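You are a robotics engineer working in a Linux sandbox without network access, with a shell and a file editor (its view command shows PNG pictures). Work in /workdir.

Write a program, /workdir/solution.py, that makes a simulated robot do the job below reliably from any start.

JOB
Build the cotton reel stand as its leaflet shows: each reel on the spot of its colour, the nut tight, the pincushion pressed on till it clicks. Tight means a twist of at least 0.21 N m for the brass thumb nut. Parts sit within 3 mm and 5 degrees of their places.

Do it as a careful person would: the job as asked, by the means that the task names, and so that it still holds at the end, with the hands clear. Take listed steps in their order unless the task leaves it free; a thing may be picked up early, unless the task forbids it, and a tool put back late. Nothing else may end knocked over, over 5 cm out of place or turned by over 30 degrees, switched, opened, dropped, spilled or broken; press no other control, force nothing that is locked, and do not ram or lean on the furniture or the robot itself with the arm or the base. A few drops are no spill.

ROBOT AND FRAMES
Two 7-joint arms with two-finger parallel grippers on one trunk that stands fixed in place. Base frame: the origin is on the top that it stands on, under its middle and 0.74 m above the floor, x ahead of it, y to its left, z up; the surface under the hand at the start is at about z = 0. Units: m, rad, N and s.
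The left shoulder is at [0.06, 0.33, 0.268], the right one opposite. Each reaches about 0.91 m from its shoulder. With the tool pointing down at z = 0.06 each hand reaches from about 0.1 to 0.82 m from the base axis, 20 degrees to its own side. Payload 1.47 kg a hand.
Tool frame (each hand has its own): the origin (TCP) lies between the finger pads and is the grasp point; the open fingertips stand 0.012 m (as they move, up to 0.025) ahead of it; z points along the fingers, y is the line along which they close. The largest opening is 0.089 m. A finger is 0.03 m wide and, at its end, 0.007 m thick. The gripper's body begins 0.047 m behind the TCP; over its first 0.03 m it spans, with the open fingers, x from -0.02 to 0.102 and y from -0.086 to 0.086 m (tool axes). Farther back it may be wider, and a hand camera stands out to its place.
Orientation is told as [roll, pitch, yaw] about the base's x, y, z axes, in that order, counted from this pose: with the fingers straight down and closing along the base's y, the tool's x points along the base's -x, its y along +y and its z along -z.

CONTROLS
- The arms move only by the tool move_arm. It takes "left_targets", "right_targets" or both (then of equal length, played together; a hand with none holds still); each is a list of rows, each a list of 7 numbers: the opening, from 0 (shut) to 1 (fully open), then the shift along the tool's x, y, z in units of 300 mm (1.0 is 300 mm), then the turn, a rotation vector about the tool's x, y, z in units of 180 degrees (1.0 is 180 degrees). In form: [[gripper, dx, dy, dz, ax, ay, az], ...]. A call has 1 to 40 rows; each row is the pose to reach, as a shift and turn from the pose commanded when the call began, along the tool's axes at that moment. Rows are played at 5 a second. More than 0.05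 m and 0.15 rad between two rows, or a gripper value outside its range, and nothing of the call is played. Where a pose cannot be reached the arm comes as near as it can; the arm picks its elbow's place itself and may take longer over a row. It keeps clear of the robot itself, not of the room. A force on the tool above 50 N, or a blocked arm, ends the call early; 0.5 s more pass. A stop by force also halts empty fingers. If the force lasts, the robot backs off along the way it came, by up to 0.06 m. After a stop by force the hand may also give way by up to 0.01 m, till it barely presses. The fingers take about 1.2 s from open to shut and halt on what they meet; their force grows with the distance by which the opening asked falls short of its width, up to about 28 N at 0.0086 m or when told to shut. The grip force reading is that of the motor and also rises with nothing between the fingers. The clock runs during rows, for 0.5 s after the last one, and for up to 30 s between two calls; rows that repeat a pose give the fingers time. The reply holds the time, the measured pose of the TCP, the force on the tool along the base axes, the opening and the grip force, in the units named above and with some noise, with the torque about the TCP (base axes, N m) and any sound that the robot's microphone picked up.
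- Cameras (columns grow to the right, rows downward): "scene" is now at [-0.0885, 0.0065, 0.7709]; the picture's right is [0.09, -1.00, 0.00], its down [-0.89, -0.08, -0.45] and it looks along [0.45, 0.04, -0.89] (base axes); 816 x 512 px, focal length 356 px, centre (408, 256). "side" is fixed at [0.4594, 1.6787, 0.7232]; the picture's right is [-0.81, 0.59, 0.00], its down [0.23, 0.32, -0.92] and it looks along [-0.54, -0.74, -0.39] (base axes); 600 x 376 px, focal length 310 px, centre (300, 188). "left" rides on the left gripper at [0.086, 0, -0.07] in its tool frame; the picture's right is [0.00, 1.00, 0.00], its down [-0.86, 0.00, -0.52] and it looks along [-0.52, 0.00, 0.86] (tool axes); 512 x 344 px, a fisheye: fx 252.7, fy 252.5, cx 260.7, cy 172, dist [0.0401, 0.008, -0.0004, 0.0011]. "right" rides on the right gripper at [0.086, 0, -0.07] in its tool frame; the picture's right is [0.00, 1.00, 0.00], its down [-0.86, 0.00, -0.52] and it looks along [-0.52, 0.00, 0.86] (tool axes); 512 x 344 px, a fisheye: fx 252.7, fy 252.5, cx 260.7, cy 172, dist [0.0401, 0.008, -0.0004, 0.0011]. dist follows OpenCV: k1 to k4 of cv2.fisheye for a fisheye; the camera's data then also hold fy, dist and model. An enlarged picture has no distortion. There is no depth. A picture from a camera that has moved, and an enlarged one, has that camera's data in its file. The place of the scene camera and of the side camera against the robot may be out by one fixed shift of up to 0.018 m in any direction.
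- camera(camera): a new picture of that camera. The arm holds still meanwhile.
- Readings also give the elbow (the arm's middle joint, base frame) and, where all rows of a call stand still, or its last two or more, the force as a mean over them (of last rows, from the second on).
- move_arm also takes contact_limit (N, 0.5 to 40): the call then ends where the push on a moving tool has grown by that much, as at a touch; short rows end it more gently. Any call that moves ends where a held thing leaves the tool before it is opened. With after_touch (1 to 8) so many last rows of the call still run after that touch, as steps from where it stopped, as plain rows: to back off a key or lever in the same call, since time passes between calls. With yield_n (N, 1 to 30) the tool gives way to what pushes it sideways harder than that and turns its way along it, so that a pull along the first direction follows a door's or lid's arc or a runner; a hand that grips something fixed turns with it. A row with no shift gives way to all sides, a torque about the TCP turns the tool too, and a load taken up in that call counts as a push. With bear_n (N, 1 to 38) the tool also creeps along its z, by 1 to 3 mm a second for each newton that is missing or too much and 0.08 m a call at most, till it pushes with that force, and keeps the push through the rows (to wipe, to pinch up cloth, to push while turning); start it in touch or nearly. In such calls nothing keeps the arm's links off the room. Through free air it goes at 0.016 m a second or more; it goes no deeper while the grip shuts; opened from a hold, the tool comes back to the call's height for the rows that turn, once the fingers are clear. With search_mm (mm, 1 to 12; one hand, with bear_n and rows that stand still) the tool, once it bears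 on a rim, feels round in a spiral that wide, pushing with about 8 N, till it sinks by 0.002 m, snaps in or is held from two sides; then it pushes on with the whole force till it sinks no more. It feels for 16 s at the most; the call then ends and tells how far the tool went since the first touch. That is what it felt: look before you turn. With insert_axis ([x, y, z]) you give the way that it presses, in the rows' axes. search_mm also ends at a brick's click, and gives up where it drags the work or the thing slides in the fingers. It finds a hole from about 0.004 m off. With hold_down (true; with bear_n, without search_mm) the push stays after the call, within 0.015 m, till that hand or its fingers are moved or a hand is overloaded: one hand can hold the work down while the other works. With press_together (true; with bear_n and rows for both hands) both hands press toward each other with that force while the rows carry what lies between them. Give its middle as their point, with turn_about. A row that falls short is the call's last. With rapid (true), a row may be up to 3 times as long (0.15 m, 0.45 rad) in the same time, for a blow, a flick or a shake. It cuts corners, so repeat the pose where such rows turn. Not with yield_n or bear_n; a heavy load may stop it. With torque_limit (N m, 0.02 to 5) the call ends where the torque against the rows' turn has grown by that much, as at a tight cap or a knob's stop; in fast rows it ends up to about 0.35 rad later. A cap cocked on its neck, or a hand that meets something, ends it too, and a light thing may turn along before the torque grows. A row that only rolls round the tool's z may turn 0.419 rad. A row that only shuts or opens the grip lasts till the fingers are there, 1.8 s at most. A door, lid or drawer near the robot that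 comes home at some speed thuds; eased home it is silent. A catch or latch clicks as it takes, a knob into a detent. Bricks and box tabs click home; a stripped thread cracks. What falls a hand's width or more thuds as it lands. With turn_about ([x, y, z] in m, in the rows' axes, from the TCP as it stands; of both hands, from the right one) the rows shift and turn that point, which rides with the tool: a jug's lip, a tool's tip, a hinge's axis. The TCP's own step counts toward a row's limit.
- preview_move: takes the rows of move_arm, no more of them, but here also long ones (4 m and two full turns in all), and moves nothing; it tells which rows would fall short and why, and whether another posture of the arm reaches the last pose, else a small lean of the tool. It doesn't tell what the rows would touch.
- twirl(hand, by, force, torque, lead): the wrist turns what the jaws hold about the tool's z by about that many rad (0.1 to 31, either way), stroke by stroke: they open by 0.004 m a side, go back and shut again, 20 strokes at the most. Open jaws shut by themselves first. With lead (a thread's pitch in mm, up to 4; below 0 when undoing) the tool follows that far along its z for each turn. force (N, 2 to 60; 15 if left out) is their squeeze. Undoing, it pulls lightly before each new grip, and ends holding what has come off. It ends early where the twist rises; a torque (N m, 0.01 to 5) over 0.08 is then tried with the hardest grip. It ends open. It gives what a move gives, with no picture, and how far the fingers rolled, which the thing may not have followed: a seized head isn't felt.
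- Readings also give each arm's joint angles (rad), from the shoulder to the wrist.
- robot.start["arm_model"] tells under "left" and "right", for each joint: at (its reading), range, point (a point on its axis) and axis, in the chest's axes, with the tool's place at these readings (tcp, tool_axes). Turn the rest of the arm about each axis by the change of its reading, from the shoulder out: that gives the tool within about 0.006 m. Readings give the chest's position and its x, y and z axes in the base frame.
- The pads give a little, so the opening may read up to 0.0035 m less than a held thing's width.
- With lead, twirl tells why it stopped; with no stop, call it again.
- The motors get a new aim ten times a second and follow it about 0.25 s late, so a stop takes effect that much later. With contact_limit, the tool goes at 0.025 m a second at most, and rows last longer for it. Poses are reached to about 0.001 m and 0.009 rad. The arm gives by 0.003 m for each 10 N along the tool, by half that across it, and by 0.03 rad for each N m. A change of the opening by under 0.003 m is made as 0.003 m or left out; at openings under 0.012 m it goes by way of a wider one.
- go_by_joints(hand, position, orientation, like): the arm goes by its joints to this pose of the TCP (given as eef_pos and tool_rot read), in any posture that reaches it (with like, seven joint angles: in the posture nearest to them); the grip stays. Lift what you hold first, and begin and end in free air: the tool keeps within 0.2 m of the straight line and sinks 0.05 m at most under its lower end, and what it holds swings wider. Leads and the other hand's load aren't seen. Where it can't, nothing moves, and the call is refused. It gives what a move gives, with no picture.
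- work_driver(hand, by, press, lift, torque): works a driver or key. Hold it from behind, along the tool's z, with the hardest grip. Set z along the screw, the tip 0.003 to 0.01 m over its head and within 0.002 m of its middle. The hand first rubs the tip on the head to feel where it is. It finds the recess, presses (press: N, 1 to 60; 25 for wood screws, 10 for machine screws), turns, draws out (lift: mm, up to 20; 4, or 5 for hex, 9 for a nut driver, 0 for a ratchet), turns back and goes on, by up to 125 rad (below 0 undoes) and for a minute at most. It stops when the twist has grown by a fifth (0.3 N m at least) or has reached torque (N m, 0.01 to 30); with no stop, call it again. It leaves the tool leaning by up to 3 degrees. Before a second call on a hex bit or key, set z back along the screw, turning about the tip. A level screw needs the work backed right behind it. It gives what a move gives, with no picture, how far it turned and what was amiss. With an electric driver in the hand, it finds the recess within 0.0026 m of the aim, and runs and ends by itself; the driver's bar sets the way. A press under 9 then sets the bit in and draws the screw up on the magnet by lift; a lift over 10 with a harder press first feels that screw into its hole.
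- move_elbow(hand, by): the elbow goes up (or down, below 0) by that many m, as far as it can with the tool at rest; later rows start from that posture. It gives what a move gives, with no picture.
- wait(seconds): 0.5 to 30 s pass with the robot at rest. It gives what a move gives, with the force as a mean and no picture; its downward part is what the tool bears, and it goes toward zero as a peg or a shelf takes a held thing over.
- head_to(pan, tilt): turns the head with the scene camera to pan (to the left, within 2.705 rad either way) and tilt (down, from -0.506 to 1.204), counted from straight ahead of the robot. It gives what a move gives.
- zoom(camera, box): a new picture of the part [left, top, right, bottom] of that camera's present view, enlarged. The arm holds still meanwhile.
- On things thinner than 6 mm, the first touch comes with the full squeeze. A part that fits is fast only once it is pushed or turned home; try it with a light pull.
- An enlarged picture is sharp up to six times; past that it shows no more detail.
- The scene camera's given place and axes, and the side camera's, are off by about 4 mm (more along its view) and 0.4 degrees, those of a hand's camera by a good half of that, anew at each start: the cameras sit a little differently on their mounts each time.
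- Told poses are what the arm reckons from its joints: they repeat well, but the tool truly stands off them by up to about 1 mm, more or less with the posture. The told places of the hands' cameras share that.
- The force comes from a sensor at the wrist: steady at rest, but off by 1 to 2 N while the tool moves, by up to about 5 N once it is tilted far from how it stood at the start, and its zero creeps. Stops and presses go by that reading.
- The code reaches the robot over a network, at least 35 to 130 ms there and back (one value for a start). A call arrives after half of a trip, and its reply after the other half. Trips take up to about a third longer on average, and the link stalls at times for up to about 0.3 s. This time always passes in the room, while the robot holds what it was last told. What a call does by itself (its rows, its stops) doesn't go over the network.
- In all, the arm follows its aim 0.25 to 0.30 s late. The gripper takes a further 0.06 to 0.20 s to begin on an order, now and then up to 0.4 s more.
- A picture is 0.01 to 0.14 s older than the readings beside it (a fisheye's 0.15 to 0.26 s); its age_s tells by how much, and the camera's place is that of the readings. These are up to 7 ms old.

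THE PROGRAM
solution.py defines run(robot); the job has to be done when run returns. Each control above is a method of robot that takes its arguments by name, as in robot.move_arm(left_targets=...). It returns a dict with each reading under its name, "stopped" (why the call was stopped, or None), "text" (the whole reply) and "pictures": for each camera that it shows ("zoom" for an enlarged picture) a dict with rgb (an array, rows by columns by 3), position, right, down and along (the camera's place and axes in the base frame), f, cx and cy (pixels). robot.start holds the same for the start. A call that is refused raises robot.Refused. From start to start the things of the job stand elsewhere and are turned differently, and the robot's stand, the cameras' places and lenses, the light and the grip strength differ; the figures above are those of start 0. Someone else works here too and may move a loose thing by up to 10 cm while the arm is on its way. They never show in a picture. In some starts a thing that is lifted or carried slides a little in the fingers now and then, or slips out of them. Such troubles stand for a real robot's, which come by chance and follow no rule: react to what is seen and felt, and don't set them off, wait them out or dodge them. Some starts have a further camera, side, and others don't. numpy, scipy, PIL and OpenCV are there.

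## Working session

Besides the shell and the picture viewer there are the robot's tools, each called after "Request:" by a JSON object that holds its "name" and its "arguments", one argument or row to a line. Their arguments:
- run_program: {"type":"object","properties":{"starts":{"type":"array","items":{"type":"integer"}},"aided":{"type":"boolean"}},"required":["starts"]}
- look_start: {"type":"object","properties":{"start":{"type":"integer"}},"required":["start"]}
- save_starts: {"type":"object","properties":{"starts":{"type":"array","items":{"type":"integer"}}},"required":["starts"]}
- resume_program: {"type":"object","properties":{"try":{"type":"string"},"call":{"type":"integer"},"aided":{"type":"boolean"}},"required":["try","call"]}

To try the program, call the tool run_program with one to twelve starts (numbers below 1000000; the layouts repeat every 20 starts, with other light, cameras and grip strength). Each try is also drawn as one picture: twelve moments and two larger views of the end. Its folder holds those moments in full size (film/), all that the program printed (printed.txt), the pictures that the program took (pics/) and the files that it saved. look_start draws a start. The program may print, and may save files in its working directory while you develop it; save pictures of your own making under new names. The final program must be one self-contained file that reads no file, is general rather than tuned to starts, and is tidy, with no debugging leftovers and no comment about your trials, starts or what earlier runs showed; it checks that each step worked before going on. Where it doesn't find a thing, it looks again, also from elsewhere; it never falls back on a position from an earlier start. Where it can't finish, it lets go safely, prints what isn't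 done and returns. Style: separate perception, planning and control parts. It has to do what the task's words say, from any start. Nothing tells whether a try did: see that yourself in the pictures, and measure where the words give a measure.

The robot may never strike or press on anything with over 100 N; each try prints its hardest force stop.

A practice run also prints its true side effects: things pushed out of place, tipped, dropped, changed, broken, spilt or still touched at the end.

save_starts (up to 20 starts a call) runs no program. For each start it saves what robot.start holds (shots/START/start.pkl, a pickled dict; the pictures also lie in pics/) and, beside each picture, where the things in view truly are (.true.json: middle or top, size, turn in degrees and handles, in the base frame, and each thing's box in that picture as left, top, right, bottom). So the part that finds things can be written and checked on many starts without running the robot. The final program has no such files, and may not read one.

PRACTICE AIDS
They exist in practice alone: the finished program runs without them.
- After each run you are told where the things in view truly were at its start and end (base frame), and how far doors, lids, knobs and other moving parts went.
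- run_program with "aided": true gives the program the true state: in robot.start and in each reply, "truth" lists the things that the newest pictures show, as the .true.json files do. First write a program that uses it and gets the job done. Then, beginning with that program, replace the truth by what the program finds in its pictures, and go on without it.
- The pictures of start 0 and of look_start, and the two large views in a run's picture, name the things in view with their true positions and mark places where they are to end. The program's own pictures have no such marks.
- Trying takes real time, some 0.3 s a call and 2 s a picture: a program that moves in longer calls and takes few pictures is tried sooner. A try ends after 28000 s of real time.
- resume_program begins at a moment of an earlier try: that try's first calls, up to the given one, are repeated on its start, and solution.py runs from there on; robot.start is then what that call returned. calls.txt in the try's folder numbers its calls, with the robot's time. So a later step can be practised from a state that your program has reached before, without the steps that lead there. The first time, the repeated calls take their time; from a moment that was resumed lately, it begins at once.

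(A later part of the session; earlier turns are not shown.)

View /tmp/m.png

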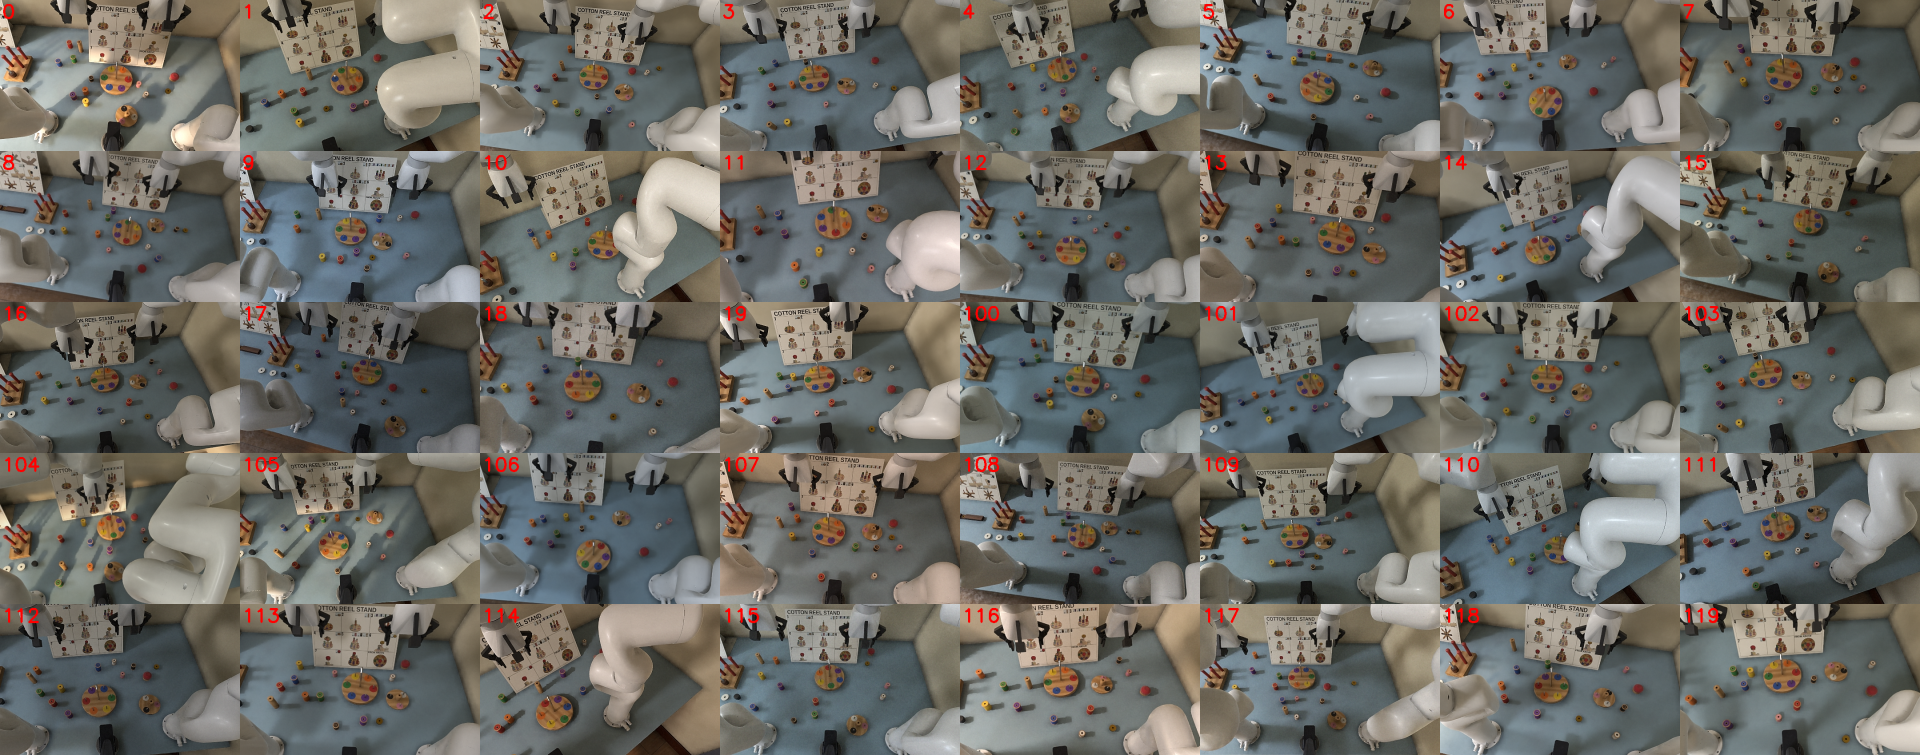

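```bash
cd /workdir && wc -l src/*.py && cat src/00_head.py
```

```text
  263 src/00_head.py
  500 src/10_perception.py
  123 src/15_world.py
  473 src/20_planning.py
  209 src/30_control.py
  386 src/40_task.py
 1954 total
"""Builds the cotton reel stand in the order of its leaflet.

The column goes on the rod, the six large reels on their spots, then the upper tier, the three
small reels, the thumb nut and the pincushion. The file has five parts: the kit's description,
perception, planning, control, and the job that ties them together. Units are m, rad and N.
"""
import itertools
from dataclasses import dataclass, replace
from functools import lru_cache, partial
from typing import NamedTuple

import cv2
import numpy as np
from scipy.optimize import least_squares
from scipy.spatial.distance import cdist
from scipy.spatial.transform import Rotation

# ======================================================================================
# The kit and the hand
# ======================================================================================

UP = np.array([0.0, 0.0, 1.0])


def turn(vector):
    """The rotation matrix of a rotation vector."""
    return cv2.Rodrigues(np.asarray(vector, float))[0]


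def rotation_vector(matrix):
    return Rotation.from_matrix(matrix).as_rotvec()


def wrap(angle):
    return (angle + np.pi) % (2 * np.pi) - np.pi


def heading(angle):
    """The level unit vector at this angle from the base's x."""
    return np.array([np.cos(angle), np.sin(angle), 0.0])


RING = np.array([heading(a) for a in np.arange(48) * np.pi / 24])


def ball(centre, radius):
    """Six points that span a ball."""
    return centre + radius * np.vstack([np.eye(3), -np.eye(3)])


class Solid(NamedTuple):
    """A cone frustum, or a flat disc, parallel to the axis of its part."""
    material: str
    r0: float
    z0: float
    r1: float
    z1: float
    x: float = 0.0
    y: float = 0.0


@dataclass(frozen=True, eq=False)
class Shape:
    """A part, with its origin in the middle of its foot and z along its bore."""
    name: str
    solids: tuple
    radius: float
    height: float
    grip_width: float = 0.0
    grip_height: float = 0.0                    # where the finger pads take it
    reversible: bool = True                     # both ends are alike
    pins: tuple = ()                            # (colour, x, y, z) of each spot with its pin


@dataclass(frozen=True)
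class Frame:
    """A place with its axes, which are the columns of a matrix."""
    origin: np.ndarray
    axes: np.ndarray

    def point(self, local):
        return self.origin + np.asarray(local) @ self.axes.T

    def carry(self, inner):
        """A frame or body that is given in this frame, as it lies outside of it."""
        return replace(inner, origin=self.point(inner.origin), axes=self.axes @ inner.axes)

    def inverse(self):
        return Frame(-self.origin @ self.axes, self.axes.T)

    def shifted(self, shift):
        return replace(self, origin=self.origin + shift)

    def at_height(self, z):
        return self.shifted(UP * (z - self.origin[2]))

    def turned(self, rotation, pivot):
        return replace(self, origin=pivot + rotation @ (self.origin - pivot),
                       axes=rotation @ self.axes)

    def gap_to(self, other):
        """The distance and the angle between two frames."""
        return (np.linalg.norm(other.origin - self.origin),
                np.linalg.norm(rotation_vector(self.axes.T @ other.axes)))

    def is_near(self, other, distance=0.008, angle=0.12):
        return bool(np.all(np.less(self.gap_to(other), (distance, angle))))

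    @property
    def yaw(self):
        return np.arctan2(-self.axes[0, 1], self.axes[1, 1])


@dataclass(frozen=True)
class Body(Frame):
    """A part at a place."""
    shape: Shape

    @property
    def middle(self):
        return self.point(UP * self.shape.height / 2)

    @property
    def upright(self):
        return self.axes[2, 2] > 0.95

    def rim_points(self):
        """Points round its foot, its middle and its top."""
        return self.point(np.vstack([RING[::3] * self.shape.radius + UP * z
                                     for z in np.linspace(0, self.shape.height, 3)]))

    def posts(self):
        """Upright cylinders (x, y, radius, top) that hold it."""
        shape = self.shape
        if not self.upright:
            top = self.rim_points()[:, 2].max()
            return [(*self.point(UP * z)[:2], shape.radius, top)
                    for z in np.linspace(0, shape.height, 5)]
        solids = [s for s in shape.solids if s.z1 > s.z0] if shape.pins else [
            Solid("", shape.radius, 0.0, shape.radius, shape.height)]
        return [(*self.point([s.x, s.y, 0.0])[:2], max(s.r0, s.r1), self.origin[2] + s.z1)
                for s in solids]

    def pin(self, colour):
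        """The foot of the pin on the spot of this colour."""
        return next(self.point([x, y, z]) for name, x, y, z in self.shape.pins if name == colour)


def post_distances(posts, points, radii=0.0):
    """For each post, how near the nearest of the spheres is."""
    beside = np.hypot(points[:, :1] - posts[:, 0], points[:, 1:2] - posts[:, 1]) - posts[:, 2]
    above = points[:, 2:] - posts[:, 3]
    outside = np.where((beside > 0) & (above > 0), np.hypot(beside, above),
                       np.maximum(beside, above))
    return (outside - np.reshape(radii, (-1, 1))).min(0)


def _disc(material, radius, z, x=0.0, y=0.0):
    return Solid(material, radius, z, radius, z, x, y)


def _turned(material, *profile):
    return tuple(Solid(material, *a, *b) for a, b in zip(profile, profile[1:]))


def _reel(name, colour, radius, height, label):
    flange, thread = 0.0033, radius - 0.0014
    solids = (_turned("wood", (radius, 0.0008), (radius, flange))
              + _turned(colour, (thread, flange), (thread, height - flange))
              + _turned("wood", (radius, height - flange), (radius, height - 0.0008))
              + (_disc(colour, label, height), _disc("wood", 0.0049, height),
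                 _disc("bore", 0.0036, height)))
    return Shape(name, solids, radius, height, 2 * radius, 0.55 * height)


def _spots(colours, first, ring, radius, z, tip):
    """Coloured spots in a ring, each with a pin: their solids and their places."""
    angles = first + 2 * np.pi * np.arange(len(colours)) / len(colours)
    pins = tuple((c, ring * np.cos(a), ring * np.sin(a), z) for c, a in zip(colours, angles))
    solids = tuple(_disc(c, radius, z, x, y) for c, x, y, _ in pins)
    return solids + tuple(Solid("steel", 0.003, z, 0.003, tip, x, y) for _, x, y, _ in pins), pins


LARGE_COLOURS = ("red", "orange", "yellow", "green", "blue", "purple")
SMALL_COLOURS = ("white", "black", "pink")
BASE_TOP, BASE_PIN_TIP, ROD_TIP = 0.026, 0.060, 0.179
TIER_TOP, TIER_PIN_TIP = 0.008, 0.030
THREAD_PITCH_MM, THREAD_START = 1.25, 0.1575   # the nut slides freely down to its thread
CUSHION_SOCKET = 0.010

_base_spots, _base_pins = _spots(LARGE_COLOURS, 0.0, 0.064, 0.0192, BASE_TOP, BASE_PIN_TIP)
_tier_spots, _tier_pins = _spots(SMALL_COLOURS, np.pi / 6, 0.0372, 0.0155, TIER_TOP, TIER_PIN_TIP)

BASE = Shape("base", _turned("wood", (0.088, 0.003), (0.088, 0.021), (0.084, BASE_TOP))
             + _base_spots + _turned("steel", (0.004, BASE_TOP), (0.004, ROD_TIP)),
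             0.088, BASE_TOP, reversible=False, pins=_base_pins)
COLUMN = Shape("column", _turned("wood", (0.013, 0.001), (0.013, 0.079))
               + (_disc("bore", 0.0043, 0.08),), 0.013, 0.08, 0.026, 0.071)
TIER = Shape("upper tier", _turned("wood", (0.054, 0.0008), (0.054, 0.0072)) + _tier_spots
             + _turned("wood", (0.0115, TIER_TOP), (0.0115, 0.044))
             + (_disc("bore", 0.0043, 0.044),), 0.054, 0.044, 0.023, 0.030, False, _tier_pins)
NUT = Shape("thumb nut", _turned("brass", (0.0144, 0.004), (0.0144, 0.014))
            + (_disc("thread", 0.0041, 0.014),), 0.015, 0.014, 0.030, 0.014)
CUSHION = Shape("pincushion", _turned("wood", (0.020, 0.0), (0.020, 0.013))
                + _turned("velvet", (0.021, 0.014), (0.024, 0.022), (0.0215, 0.031), (0.012, 0.038)),
                0.024, 0.038, 0.048, 0.016, False)
LARGE_REELS = {c: _reel(f"{c} reel", c, 0.016, 0.045, 0.0128) for c in LARGE_COLOURS}
SMALL_REELS = {c: _reel(f"small {c} reel", c, 0.013, 0.032, 0.010) for c in SMALL_COLOURS}
LOOSE_PARTS = (COLUMN, *LARGE_REELS.values(), TIER, *SMALL_REELS.values(), NUT, CUSHION)
ON_THE_ROD = {COLUMN: BASE_TOP, TIER: BASE_TOP + COLUMN.height,
              NUT: BASE_TOP + COLUMN.height + TIER.height, CUSHION: ROD_TIP - CUSHION_SOCKET}
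SPOT_COLOUR = {shape: colour for colour, shape in (LARGE_REELS | SMALL_REELS).items()}
HOST = {shape: BASE if k <= LOOSE_PARTS.index(TIER) else TIER for k, shape in enumerate(LOOSE_PARTS)}


def seat_on(host, shape):
    """A part at its place on the base or the tier."""
    if shape in ON_THE_ROD:
        return Body(host.at_height(ON_THE_ROD[shape]).origin, host.axes, shape)
    return Body(host.pin(SPOT_COLOUR[shape]), host.axes, shape)


def final_place(base, shape):
    return seat_on(base if HOST[shape] is BASE else seat_on(base, TIER), shape)


LEAFLET_WIDTH, LEAFLET_HEIGHT, LEAFLET_LEAN = 0.425, 0.265, 0.155


def leaflet_distances(foot, points):
    """How far points are from a leaflet and the room behind it, by the middle of its foot."""
    x, y, z = np.moveaxis(points - foot, -1, 0)
    before = (z * LEAFLET_LEAN - x * LEAFLET_HEIGHT) / np.hypot(LEAFLET_LEAN, LEAFLET_HEIGHT)
    return np.max([before, abs(y) - LEAFLET_WIDTH / 2, z - LEAFLET_HEIGHT], axis=0)


TOOL_DOWN = np.diag([-1.0, 1.0, -1.0])
FULL_OPENING = 0.0888
FINGER_TIP = 0.0235                             # ahead of the TCP
PAD = np.array([0.0, 0.0, 0.012])               # the point of the pads that is put on a part
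HAND_CAMERA = Frame(np.array([0.0857, 0.0, -0.070]),
                    turn([0.0, -0.5437, 0.0]) @ turn(UP * np.pi / 2))


def finger_boxes(opening):
    """Fingers and their links as (low corner, high corner) in the tool's frame."""
    half = opening / 2
    one = (((-0.015, half, 0.005), (0.015, half + 0.007, FINGER_TIP)),
           ((-0.016, half, -0.016), (0.016, half + 0.015, 0.005)),
           ((-0.015, half - 0.002, -0.047), (0.015, half + 0.022, -0.016)),
           ((-0.007, half + 0.015, -0.075), (0.007, min(half + 0.051, 0.087), -0.032)))
    other = tuple(((x0, -y1, z0), (x1, -y0, z1)) for (x0, y0, z0), (x1, y1, z1) in one)
    return one + other


HAND_BOXES = (((-0.025, -0.052, -0.085), (0.025, 0.052, -0.047)),       # housing
              ((-0.032, -0.050, -0.120), (0.032, 0.050, -0.085)),
              ((-0.038, -0.046, -0.150), (0.038, 0.046, -0.120)),
              ((-0.057, -0.017, -0.126), (-0.030, 0.017, -0.080)),      # block on its back
              ((0.035, -0.006, -0.130), (0.080, 0.006, -0.090)),        # camera stalk
              ((0.074, -0.018, -0.102), (0.110, 0.018, -0.064)))        # camera
```

```bash
cd /workdir && cat src/10_perception.py
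```

```text
# ======================================================================================
# Perception
# ======================================================================================

# Each paint's usual colour; only its chromaticity is used.
PAINTS = {
    "wood": (200, 151, 98), "red": (190, 62, 55), "orange": (220, 112, 49),
    "yellow": (205, 166, 46), "green": (70, 128, 68), "blue": (67, 95, 160),
    "purple": (113, 70, 134), "pink": (210, 132, 139), "white": (205, 194, 171),
    "brass": (130, 93, 20), "velvet": (165, 61, 57),
}
DARK_MATERIALS = ("black", "bore")
MATERIALS = ("unknown", "hidden", "steel", "thread", *DARK_MATERIALS, *PAINTS)
UNKNOWN, HIDDEN, STEEL, THREAD = range(4)
MOUNT_SPREADS = np.array([0.0015, 0.0015, 0.0025, 0.003, 0.003, 0.003])


def chromaticity(rgb):
    """Two colour coordinates that do not change with brightness."""
    rgb = np.asarray(rgb, np.float32) + 2
    opponents = np.float32([[0.707, 0.408], [-0.707, 0.408], [0.0, -0.816]])
    return rgb @ opponents / rgb.sum(-1, keepdims=True)


@dataclass(frozen=True)
class Camera:
    """A pinhole camera; its axes are the picture's right, its down and the line of sight."""
    position: np.ndarray
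    axes: np.ndarray
    focal: float
    centre: np.ndarray
    size: tuple

    def project(self, points):
        local = (points - self.position) @ self.axes
        return local[..., :2] / np.maximum(local[..., 2:], 0.005) * self.focal + self.centre

    def on_level(self, pixel, height):
        """Where a pixel's ray meets the level plane at this height, or None."""
        ray = self.axes @ np.append((np.asarray(pixel) - self.centre) / self.focal, 1.0)
        if ray[2] > -0.2:
            return None
        return self.position + ray * (height - self.position[2]) / ray[2]

    def inside(self, pixels, border=0.0):
        return np.all((pixels >= border) & (pixels <= np.subtract(self.size, 1 + border)), axis=-1)

    def pixel_size(self, point):
        return max((point - self.position) @ self.axes[:, 2], 0.005) / self.focal

    def corrected(self, error):
        """The camera after a shift and a turn, both given in its own axes."""
        return replace(self, position=self.position + self.axes @ error[:3],
                       axes=self.axes @ turn(error[3:]))

    def window(self, corner, size):
        return replace(self, centre=self.centre - corner, size=tuple(int(s) for s in size))

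    def shrunk(self, factor):
        return replace(self, focal=self.focal / factor, centre=(self.centre + 0.5) / factor - 0.5,
                       size=(self.size[0] // factor, self.size[1] // factor))


class View:
    """A picture with its camera. A hand's view also knows where its own fingers are."""

    def __init__(self, picture, mount_error=np.zeros(6), opening=None):
        self.rgb = cv2.GaussianBlur(np.asarray(picture["rgb"], np.float32), (0, 0), 0.7)
        axes = np.column_stack([picture["right"], picture["down"], picture["along"]])
        self.told = Camera(np.array(picture["position"], float), turn(rotation_vector(axes)),
                           picture["f"], np.array([picture["cx"], picture["cy"]]) - 0.5,
                           self.rgb.shape[1::-1])
        self.camera = self.told.corrected(mount_error)
        self.opening = opening
        self.tool = Frame(self.told.position, self.told.axes).carry(HAND_CAMERA.inverse())
        self.log = np.log(self.rgb + 12)
        self.chroma = chromaticity(self.rgb)
        self._likeness = {}

    def likeness(self, material, factor=1):
        """For each pixel, from 0 to 1, how much it looks like the material."""
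        if (material, factor) not in self._likeness:
            if factor == 1:
                result = self._compare(material)
            else:
                width, height = self.camera.shrunk(factor).size
                result = cv2.resize(self.likeness(material)[:height * factor, :width * factor],
                                    (width, height), interpolation=cv2.INTER_AREA)
            self._likeness[material, factor] = result.astype(np.float32)
        return self._likeness[material, factor]

    def _compare(self, material):
        if material in DARK_MATERIALS:
            return np.clip((0.72 - self._relative_brightness()) / 0.25, 0, 1)
        paint = chromaticity(PAINTS[material])
        strength = np.linalg.norm(paint)
        along = paint / strength
        offset = self.chroma - paint
        spread = 0.03 + 0.1 * strength, 0.022 + 0.02 * strength
        distance = ((offset @ along / spread[0]) ** 2
                    + (offset @ np.float32([-along[1], along[0]]) / spread[1]) ** 2)
        result = 1 / (1 + (distance / 3) ** 2)
        if material == "white":
            result *= np.clip((self._relative_brightness() - 0.35) / 0.25, 0, 1)
        return result

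    def _relative_brightness(self):
        """Brightness against the brightest nearby, which shadows change little."""
        brightness = self.rgb.max(-1)
        reach = 2 * int(0.045 * self.camera.focal / (1 if self.opening is not None else 5)) + 1
        smooth = cv2.blur(brightness, (3, 3))
        return brightness / (cv2.dilate(smooth, np.ones((reach, reach), np.uint8)) + 1)

    def finger_corners(self):
        boxes = finger_boxes(self.opening) if self.opening is not None else ()
        return [self.tool.point(list(itertools.product(*zip(*box)))) for box in boxes]


def sample(image, pixels):
    grid = np.asarray(pixels, np.float32).reshape(-1, pixels.shape[-2], 2)
    values = cv2.remap(image, grid, None, cv2.INTER_LINEAR, borderMode=cv2.BORDER_REPLICATE)
    return values.reshape(pixels.shape[:-1] + image.shape[2:])


# ---- Drawing a part as a camera would see it -----------------------------------------

def circle(solid, radius, z):
    return RING * radius + [solid.x, solid.y, z]


def fill_hull(canvas, camera, points, value):
    pixels = np.clip(camera.project(points), -4000, 4000)
    cv2.fillConvexPoly(canvas, cv2.convexHull(np.int32(np.round(pixels * 16))), value, shift=4)


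def draw(canvas, camera, body, material=None):
    """Paints the body's materials, or all of it in one material, from far to near."""
    eye = (camera.position - body.origin) @ body.axes[:, 2]
    facing = [s for s in body.shape.solids if s.z0 < s.z1 or eye > s.z1]
    for solid in sorted(facing, key=lambda s: -abs((s.z0 + s.z1) / 2 - eye)):
        rims = np.vstack([circle(solid, solid.r0, solid.z0), circle(solid, solid.r1, solid.z1)])
        fill_hull(canvas, camera, body.point(rims), MATERIALS.index(material or solid.material))


def render(camera, body, in_front=(), fingers=()):
    """The material that each pixel should show."""
    canvas = np.zeros(camera.size[::-1], np.uint8)
    draw(canvas, camera, body)
    for other in in_front:
        draw(canvas, camera, other, "hidden")
    for corners in fingers:
        fill_hull(canvas, camera, corners, HIDDEN)
    return canvas


def frame_round(camera, body, border):
    """Corner and size of the box of pixels that holds the body."""
    rims = [circle(s, r, z)[::4] for s in body.shape.solids if s.material != "steel"
            for r, z in ((s.r0, s.z0), (s.r1, s.z1))]
    pixels = np.clip(camera.project(body.point(np.vstack(rims))), -1500, 2500)
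    corner = np.floor(pixels.min(0) - border).astype(int)
    return corner, np.ceil(pixels.max(0) + border).astype(int) - corner


def cut(image, corner, size, outside=0.0):
    """A box of the image, filled up where it lies outside."""
    result = np.full((size[1], size[0]), outside, image.dtype)
    low, high = np.maximum(corner, 0), np.minimum(corner + size, image.shape[1::-1])
    if np.all(high > low):
        a, b = low - corner, high - corner
        result[a[1]:b[1], a[0]:b[0]] = image[low[1]:high[1], low[0]:high[0]]
    return result


# ---- Finding a part by its colours ---------------------------------------------------

def resemblance(view, body, factor=1, reach=0, in_front=(), alone=True):
    """How well the picture shows the body, from 0 to 1, at each shift of up to reach pixels.

    Every material has to be where the body has it and, for a body that stands alone, not in
    the band round it.
    """
    camera = view.camera.shrunk(factor)
    band = max(2, round(0.3 * min(body.shape.radius, 0.03) / camera.pixel_size(body.middle)))
    corner, size = frame_round(camera, body, band + 1)
    nothing = np.zeros((2 * reach + 1, 2 * reach + 1), np.float32)
    if size.max() > 1200:
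        return nothing
    labels = render(camera.window(corner, size), body, in_front,
                    view.finger_corners() if reach == 0 else ())

    def mean_over(mask, image):
        patch = cut(image, corner - reach, size + 2 * reach)
        if reach == 0:
            return patch[mask].mean(keepdims=True)[None]
        return cv2.matchTemplate(patch, mask.astype(np.float32), cv2.TM_CCORR) / mask.sum()

    shown = [m for m in np.unique(labels) if m > THREAD and (labels == m).sum() >= 6]
    if not shown:
        return nothing
    weights = [0.4 if MATERIALS[m] == "bore" else 1.0 for m in shown]
    terms = [mean_over(labels == m, view.likeness(MATERIALS[m], factor)) for m in shown]
    own = ((labels > HIDDEN) & (labels != STEEL)).astype(np.uint8)
    grown = [cv2.dilate(own, cv2.getStructuringElement(cv2.MORPH_ELLIPSE, (2 * k + 1,) * 2))
             for k in (1, band + 1)]
    around = (grown[1] > grown[0]) & (labels == UNKNOWN)
    if alone and around.any():
        vivid = [MATERIALS[m] for m in shown if MATERIALS[m] not in ("white", *DARK_MATERIALS)]
        if body.shape.pins:
            vivid = ["wood"]
        spill = sum(mean_over(around, view.likeness(m, factor)) for m in vivid)
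        terms.append(1 - 1.5 * spill)
        weights.append(1.5)
    logs = [w * np.log(np.clip(t, 0.02, 1)) for w, t in zip(weights, terms)]
    return np.exp(sum(logs) / sum(weights))


def candidates(view, poses, count=4):
    """The likeliest places of a part. poses lists the ways in which it may rest."""
    shape = poses[0].shape
    ahead = view.camera.on_level(np.divide(view.camera.size, 2), 0.0)
    pixel = view.camera.pixel_size(ahead) if ahead is not None else 0.001
    factor = max(1, round(max(shape.radius / 16, 0.0011) / pixel))
    camera, reach = view.camera.shrunk(factor), 24
    paints = [view.likeness(m, factor) > 0.5 for m in {s.material for s in shape.solids} & {*PAINTS}]
    found = []
    for cell in itertools.product(*(range(reach, s + reach, 2 * reach) for s in camera.size)):
        near = np.s_[max(cell[1] - 2 * reach, 0):cell[1] + 2 * reach,
                     max(cell[0] - 2 * reach, 0):cell[0] + 2 * reach]
        if sum(paint[near].sum() < 10 for paint in paints) > len(paints) // 4:
            continue
        for pose in poses:
            anchor = camera.on_level(cell, pose.middle[2])
            if anchor is None or not (-0.15 < anchor[0] < 0.9 and abs(anchor[1]) < 1.0):
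                break
            body = pose.shifted(anchor - pose.middle)
            _, score, _, peak = cv2.minMaxLoc(resemblance(view, body, factor, reach))
            middle = camera.on_level(np.add(cell, peak) - reach, pose.middle[2])
            if score > 0.3 and middle is not None:
                found.append((score, body.shifted(middle - anchor)))
    best = []
    for _, body in sorted(found, key=lambda item: -item[0]):
        if all(np.linalg.norm(body.middle - other.middle) > shape.radius for other in best):
            best.append(body)
    return best[:count]


# ---- Measuring a part by its edges ---------------------------------------------------

class Edges(NamedTuple):
    """Points on a part's rims, with where the picture shows each of them."""
    local: np.ndarray
    pixels: np.ndarray
    normals: np.ndarray
    weights: np.ndarray

    def misses(self, camera, body):
        return ((camera.project(body.point(self.local)) - self.pixels) * self.normals).sum(1)


def visible_rims(view, body, in_front):
    """The rim points at which the material changes: place, pixel, normal and both materials.

    The base's own rim is rounded and is left out.
    """
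    solids = [s for s in body.shape.solids if s.material != "steel" and s.r0 < BASE.radius]
    rims = {(s.x, s.y, r, z): circle(s, r, z) for s in solids
            for r, z in ((s.r0, s.z0), (s.r1, s.z1))
            if not any(lid.z0 == z < lid.z1 and lid.r0 > r and s.z0 < z for lid in solids)}
    local = np.vstack(list(rims.values()))
    tangents = np.tile(np.cross(UP, RING), (len(rims), 1))
    camera = view.camera
    pixels = camera.project(body.point(local))
    normals = (camera.project(body.point(local + 1e-4 * tangents)) - pixels)[:, ::-1] * [1, -1]
    normals /= np.linalg.norm(normals, axis=1, keepdims=True) + 1e-12
    labels = render(camera, body, in_front, view.finger_corners())
    sides = []
    for step in (-1.6, 1.6):
        at = np.clip(np.round(pixels + step * normals).astype(int), 0, np.subtract(camera.size, 1))
        sides.append(labels[at[:, 1], at[:, 0]])
    before, after = sides
    keep = (before != after) & camera.inside(pixels, 4) & ~np.isin(sides, (HIDDEN, STEEL)).any(0)
    return local[keep], pixels[keep], normals[keep], before[keep], after[keep]


def measure_edges(view, body, reach, in_front=()):
    """Looks up to reach metres across each rim for a step between the expected materials."""
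    local, pixels, normals, before, after = visible_rims(view, body, in_front)
    if len(local) < 12:
        return None
    span = int(np.clip(reach / view.camera.pixel_size(body.middle), 2, 60))
    offsets = np.arange(-span - 2.5, span + 2.6, 0.5)
    lines = pixels[:, None] + offsets[:, None] * normals[:, None]
    colours = sample(view.log, lines)
    step = colours[:, 6:-4] - colours[:, 4:-6]
    contrast = np.linalg.norm(step - 0.6 * step.mean(2, keepdims=True), axis=2)
    strength = np.sqrt(contrast)
    for materials, shifted in ((before, lines[:, :-10]), (after, lines[:, 10:])):
        for material in np.unique(materials[materials > THREAD]):
            rows = materials == material
            strength[rows] *= 0.2 + 0.8 * sample(view.likeness(MATERIALS[material]), shifted[rows])
    peaks = (contrast[:, 1:-1] >= contrast[:, :-2]) & (contrast[:, 1:-1] >= contrast[:, 2:])
    strength = strength[:, 1:-1] * peaks
    rows, best = np.arange(len(local)), strength.argmax(1)
    a, b, c = (contrast[rows, best + k] for k in range(3))
    offset = offsets[best + 6] + 0.25 * np.clip((a - c) / np.minimum(a - 2 * b + c, -1e-6), -1, 1)
    weights = np.clip((strength[rows, best] - 0.08) / 0.15, 0, 1)
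    return Edges(local, pixels + offset[:, None] * normals, normals, weights)


def nearest_last(view, bodies):
    """The bodies in the order in which they cover one another."""
    return sorted(bodies, key=lambda body: (round(body.origin[2], 3),
                                            -np.linalg.norm(body.origin - view.camera.position)))


def measure_together(view, body, riders, reach, in_front):
    """The edges of a body and of the parts that stand on it, which are given in its frame."""
    bodies = [body] + nearest_last(view, map(body.carry, riders))
    found = []
    for k, part in enumerate(bodies):
        edges = measure_edges(view, part, reach, [*bodies[k + 1:], *in_front])
        if edges is not None:
            found.append(edges._replace(local=body.inverse().point(part.point(edges.local))))
    return Edges(*map(np.concatenate, zip(*found))) if found else None


class Fit(NamedTuple):
    body: Body
    support: float                              # the share of its rims that the picture shows
    edges: Edges = None


def edge_support(view, body, edges):
    tolerance = max(1.2, 0.0005 / view.camera.pixel_size(body.middle))
    return float(np.mean(edges.weights * (abs(edges.misses(view.camera, body)) < tolerance)))


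def fit_edges(view, place, spreads, reaches, in_front=(), riders=()):
    """Fits place(values) -> body to the picture; spreads are the values' likely sizes."""
    spreads = np.asarray(spreads, float)
    values = np.zeros(len(spreads))
    for reach in reaches:
        body = place(values * spreads)
        edges = measure_together(view, body, riders, reach, in_front)
        if edges is None:
            return Fit(body, 0.0)

        def residuals(v):
            return np.append(edges.weights * edges.misses(view.camera, place(v * spreads)), v)

        scale = max(0.5, 0.2 * reach / view.camera.pixel_size(body.middle))
        values = least_squares(residuals, values, loss="cauchy", f_scale=scale, max_nfev=15).x
    body = place(values * spreads)
    return Fit(body, edge_support(view, body, edges), edges)


def fit_resting(view, body, in_front=(), riders=(), reach=0.004, loose_height=False):
    """Measures a part that rests at a known height: its x, y and turn about the vertical."""
    def place(values):
        shift = [values[0], values[1], values[3] if loose_height else 0.0]
        return body.turned(turn(UP * values[2]), body.middle).shifted(shift)

    turnable = bool(body.shape.pins) or not body.upright
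    spreads = [0.02, 0.02, 0.5 if turnable else 0.0] + [0.005] * loose_height
    return fit_edges(view, place, spreads, (reach, reach * 0.6, 0.0012, 0.0008), in_front, riders)


def fit_on_pin(view, body, in_front):
    """Measures a part on its pin, on which it may stand higher or lower than expected."""
    def place(values):
        return body.turned(turn(UP * values[3]), body.origin).shifted(values[:3])

    spreads = [0.0003, 0.0003, 0.01, 0.3 * bool(body.shape.pins)]
    return fit_edges(view, place, spreads, (0.004, 0.0025, 0.0012, 0.0008), in_front)


def calibrate(views, fits):
    """The error of a hand camera's mount, from fits of the base in views from several sides.

    Returns the error, the base's place, and the largest mean miss in any view, in metres.
    """
    first = fits[0].body.at_height(0.0)

    def place(values):
        return first.turned(turn(UP * values[8]), first.origin).shifted([*values[6:8], 0.0])

    def misses(values):
        base = place(values)
        return [fit.edges.weights * fit.edges.misses(view.told.corrected(values[:6]), base)
                * view.camera.pixel_size(base.origin) for view, fit in zip(views, fits)]

    def residuals(values):
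        return np.concatenate([*misses(values), 0.001 * values[:6] / MOUNT_SPREADS]) / 0.0003

    values = least_squares(residuals, np.zeros(9), loss="soft_l1", x_scale=0.003).x
    return values[:6], place(values), max(abs(m).mean() for m in misses(values))


def fit_held(view, held):
    """Measures a part that may have slid in the fingers; the fit is in the robot's frame."""
    def placer(start):
        def place(values):
            twist = turn([0.0, values[3], 0.0]) @ turn(start.axes[:, 2] * values[4])
            return view.tool.carry(start.turned(twist, PAD).shifted(values[:3]))
        return place

    spreads = [0.003, 0.001, 0.003, 0.05, 0.1 * bool(held.shape.pins)]
    down = -view.tool.axes[2]
    return max((fit_edges(view, placer(held.shifted(down * slide)), spreads,
                          (0.003, 0.002, 0.0012, 0.0008)) for slide in (0.0, 0.005, 0.01, 0.015)),
               key=lambda fit: fit.support)


def resting_poses(shape, level=0.0, lying=False):
    yaws = np.arange(24) * np.pi / 12
    if lying:
        on_side = Body(UP * (level + shape.radius), turn([0.0, np.pi / 2, 0.0]), shape)
        return [on_side.turned(turn(UP * yaw), on_side.origin) for yaw in yaws]
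    return [Body(UP * level, turn(UP * yaw), shape) for yaw in (yaws if shape.pins else [0.0])]


class Sighting(NamedTuple):
    body: Body
    score: float


def judge(view, fit, in_front=(), alone=True):
    """A score from 0 to 1 for a fit, by its colours and its edges."""
    colours = float(resemblance(view, fit.body, in_front=in_front, alone=alone)[0, 0])
    return Sighting(fit.body, colours ** 0.7 * fit.support ** 0.3)


def sightings(view, poses):
    """The places at which the picture seems to show a part."""
    return [judge(view, fit_resting(view, body, reach=max(0.004, body.shape.radius / 7)))
            for body in candidates(view, poses)]


# ---- The room ------------------------------------------------------------------------

def edge_score(view, image, inner, outer, step):
    """For each row of point pairs, the share in which the image is higher at the inner point."""
    pixels = [view.camera.project(points) for points in (inner, outer)]
    seen = view.camera.inside(pixels[0]) & view.camera.inside(pixels[1])
    rise = sample(image, pixels[0]) - sample(image, pixels[1])
    return (np.clip(rise / step, -1, 1) * seen).mean(-1)


def blueness(view):
    return cv2.GaussianBlur(view.log[..., 2] - view.log[..., 0], (0, 0), 0.8)


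def find_wall(view, outward, along):
    """How far off, in this direction, the blue table ends at a wall; None if it isn't seen."""
    distances = np.arange(0.45, 1.0, 0.004)
    line = distances[:, None, None] * outward + along
    scores = edge_score(view, blueness(view), line - 0.012 * outward, line + 0.012 * outward, 0.2)
    scores = np.convolve(scores, np.ones(5) / 5, "same")
    strong = np.flatnonzero(scores > max(0.1, 0.45 * scores.max()))
    if not len(strong):
        return None
    last = strong[strong > strong[-1] - 8]
    return float(distances[last[scores[last].argmax()]])


def find_walls(view):
    """The x of the wall ahead and the y of the wall to the right."""
    x, y = np.eye(3)[:2]
    right = find_wall(view, -y, np.linspace(-0.05, 0.7, 100)[:, None] * x)
    if right is None:
        return None
    ahead = find_wall(view, x, (np.linspace(0.0, 1.3, 130)[:, None] - right) * y)
    return None if ahead is None else (ahead, -right)


def leaflet_points(across, up):
    """Points on a leaflet whose foot's middle is at the origin; up runs from 0 to 1."""
    across, up = np.broadcast_arrays(across, up)
    return np.stack([up * LEAFLET_LEAN, across, up * LEAFLET_HEIGHT], -1)


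def find_leaflets(view):
    """The middle of the foot of each leaflet that leans on the table."""
    half, gap = LEAFLET_WIDTH / 2, 0.01
    across, up = np.linspace(-half + gap, half - gap, 16), np.linspace(0.05, 0.95, 12)
    inner, outer = (np.vstack([leaflet_points(across, d / 0.3), leaflet_points(across, 1 - d / 0.3),
                               leaflet_points(half - d, up), leaflet_points(d - half, up)])
                    for d in (gap, -gap))
    feet = np.array([(x, y, 0.0) for x in np.arange(0.3, 0.7, 0.005)
                     for y in np.arange(-0.7, 1.1, 0.006)])
    red = cv2.dilate(view.log[..., 0], np.ones((2, 2), np.uint8))
    scores = edge_score(view, red, feet[:, None] + inner, feet[:, None] + outer, 0.2)
    result = []
    while scores.max() > 0.4:
        result.append(feet[scores.argmax()])
        scores[abs(feet[:, 1] - result[-1][1]) < LEAFLET_WIDTH] = 0
    return result
```

```bash
cd /workdir && cat src/15_world.py
```

```text
def find_clutter(view, walls, leaflets, bodies):
    """Posts round every coloured thing on the table that is none of the bodies."""
    known = np.zeros(view.rgb.shape[:2], np.uint8)
    for body in bodies:
        draw(known, view.camera, body, "hidden")
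    for foot in leaflets:
        corners = leaflet_points(np.array([[-0.5], [0.5]]) * LEAFLET_WIDTH, [0.0, 1.0])
        fill_hull(known, view.camera, foot + corners.reshape(-1, 3), HIDDEN)

    def square(metres):
        return np.ones((1 + round(metres / view.camera.pixel_size(np.zeros(3))),) * 2, np.uint8)

    vivid = np.linalg.norm(cv2.blur(view.chroma, (3, 3)), axis=2) > 0.12
    strange = (vivid & (cv2.dilate(known, square(0.016)) == 0)).astype(np.uint8)
    strange = cv2.dilate(cv2.morphologyEx(strange, cv2.MORPH_OPEN, square(0.005)), square(0.006))
    heights = np.arange(0.0, 0.15, 0.005)
    cells = np.array([(x, y, 0.0) for x in np.arange(0.0, walls[0] - 0.05, 0.01)
                      for y in np.arange(walls[1] + 0.05, 0.8, 0.01)])
    filled = sample(strange, view.camera.project(cells[:, None] + heights[:, None] * UP))
    mostly = np.cumsum(filled, axis=1) >= 0.75 * np.arange(1, len(heights) + 1)
    tops = (heights * filled * mostly).max(1) * filled[:, 0]
    return np.column_stack([cells[:, :2], np.full(len(cells), 0.007), tops + 0.01])[tops > 0]


# ---- What is known of the table ------------------------------------------------------

SEEN, SURELY_SEEN = 0.6, 0.72                   # scores of a sighting
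TRACKED = 0.45                                  # support of a fit of the stand


class World:
    """The room, and the last place at which each part was seen."""

    def __init__(self):
        self.walls, self.leaflets = None, []
        self.clutter = np.empty((0, 4))
        self.parts = {}
        self.mounted = set()
        self.lost = set()                       # not where they were last seen
        self.fallen = set()                     # these may lie on their sides

    def loose(self):
        return [shape for shape in LOOSE_PARTS if shape not in self.mounted]

    def stand(self):
        return [body for shape, body in self.parts.items() if shape is BASE or shape in self.mounted]

    def riders(self, host):
        return [self.parts[shape] for shape in LOOSE_PARTS
                if shape in self.mounted and HOST[shape] is host]

    def seat(self, shape):
        return seat_on(self.parts[HOST[shape]], shape)

    def tier_twist(self):
        return wrap(self.parts[TIER].yaw - self.parts[BASE].yaw)

    def note(self, body):
        """Notes a part's new place; what is mounted on it goes along."""
        for rider in self.riders(body.shape):
            self.note(body.carry(self.parts[body.shape].inverse().carry(rider)))
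        self.parts[body.shape] = body
        self.lost.discard(body.shape)

    def read_room(self, view):
        self.walls = find_walls(view) or self.walls
        self.leaflets = find_leaflets(view) or self.leaflets

    def read_table(self, view):
        self.parts = {}
        self.spot(view, [BASE, *LOOSE_PARTS])
        self.clutter = find_clutter(view, self.walls, self.leaflets, self.parts.values())

    def spot(self, view, shapes):
        """Looks for parts that rest on the table, notes them and returns their shapes."""
        found = [sighting for shape in shapes for lying in {False, shape in self.fallen}
                 for sighting in sightings(view, resting_poses(shape, lying=lying))]
        taken = [body for body in self.stand() if BASE not in shapes]
        for body, score in sorted(found, key=lambda sighting: -sighting.score):
            before = self.parts.get(body.shape)
            moved = before is not None and np.linalg.norm(before.middle - body.middle) > 0.04
            if (score > (SURELY_SEEN if moved else SEEN) and self._is_open(view, body, taken)
                    and all(other.shape is not body.shape for other in taken)):
                taken.append(body)
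                self.note(body)
                if moved or before is None:
                    nearby = post_distances(self.clutter, body.rim_points()) < 0.01
                    self.clutter = self.clutter[~nearby]
        return {body.shape for body in taken} & {*shapes}

    def _is_open(self, view, body, others):
        """Whether the body would have room, and the camera a free sight of it."""
        eye, (ahead, right) = view.camera.position, self.walls
        ray = np.linspace(body.middle, eye, int(np.linalg.norm(eye - body.middle) / 0.004))
        if body.middle[0] > ahead or body.middle[1] < right or any(
                leaflet_distances(foot, ray).min() < 0 for foot in self.leaflets):
            return False
        posts = np.reshape([post for other in others for post in other.posts()], (-1, 4))
        radii = 0.6 * body.shape.radius * (np.arange(len(ray)) == 0)
        return bool(np.all(post_distances(posts, ray, radii) > 0))

    def track(self, view, host, held=None):
        """Measures the base or the mounted tier anew; tells whether it was where expected."""
        body, riders = self.parts[host], [r for r in self.riders(host) if r.shape is not TIER]
        in_front = [view.tool.carry(held)] if held else []
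        if host is BASE and TIER in self.mounted:
            in_front += [self.parts[TIER], *self.riders(TIER)]
        fit = fit_resting(view, body, in_front, [body.inverse().carry(r) for r in riders])
        if fit.support > TRACKED:
            self.note(fit.body)
        return fit.support > TRACKED

    def confirm(self, view, shape):
        """The part as the picture shows it on its pin, or None."""
        seat = self.seat(shape)
        if shape is NUT:
            seat = self.parts[NUT] if NUT in self.mounted else seat.at_height(THREAD_START)
        order = nearest_last(view, [seat] + [b for b in self.stand() if b.shape is not shape])
        in_front = order[[body.shape for body in order].index(shape) + 1:]
        fit = fit_on_pin(view, seat, in_front)
        return fit.body if judge(view, fit, in_front, alone=False).score > SEEN else None
```

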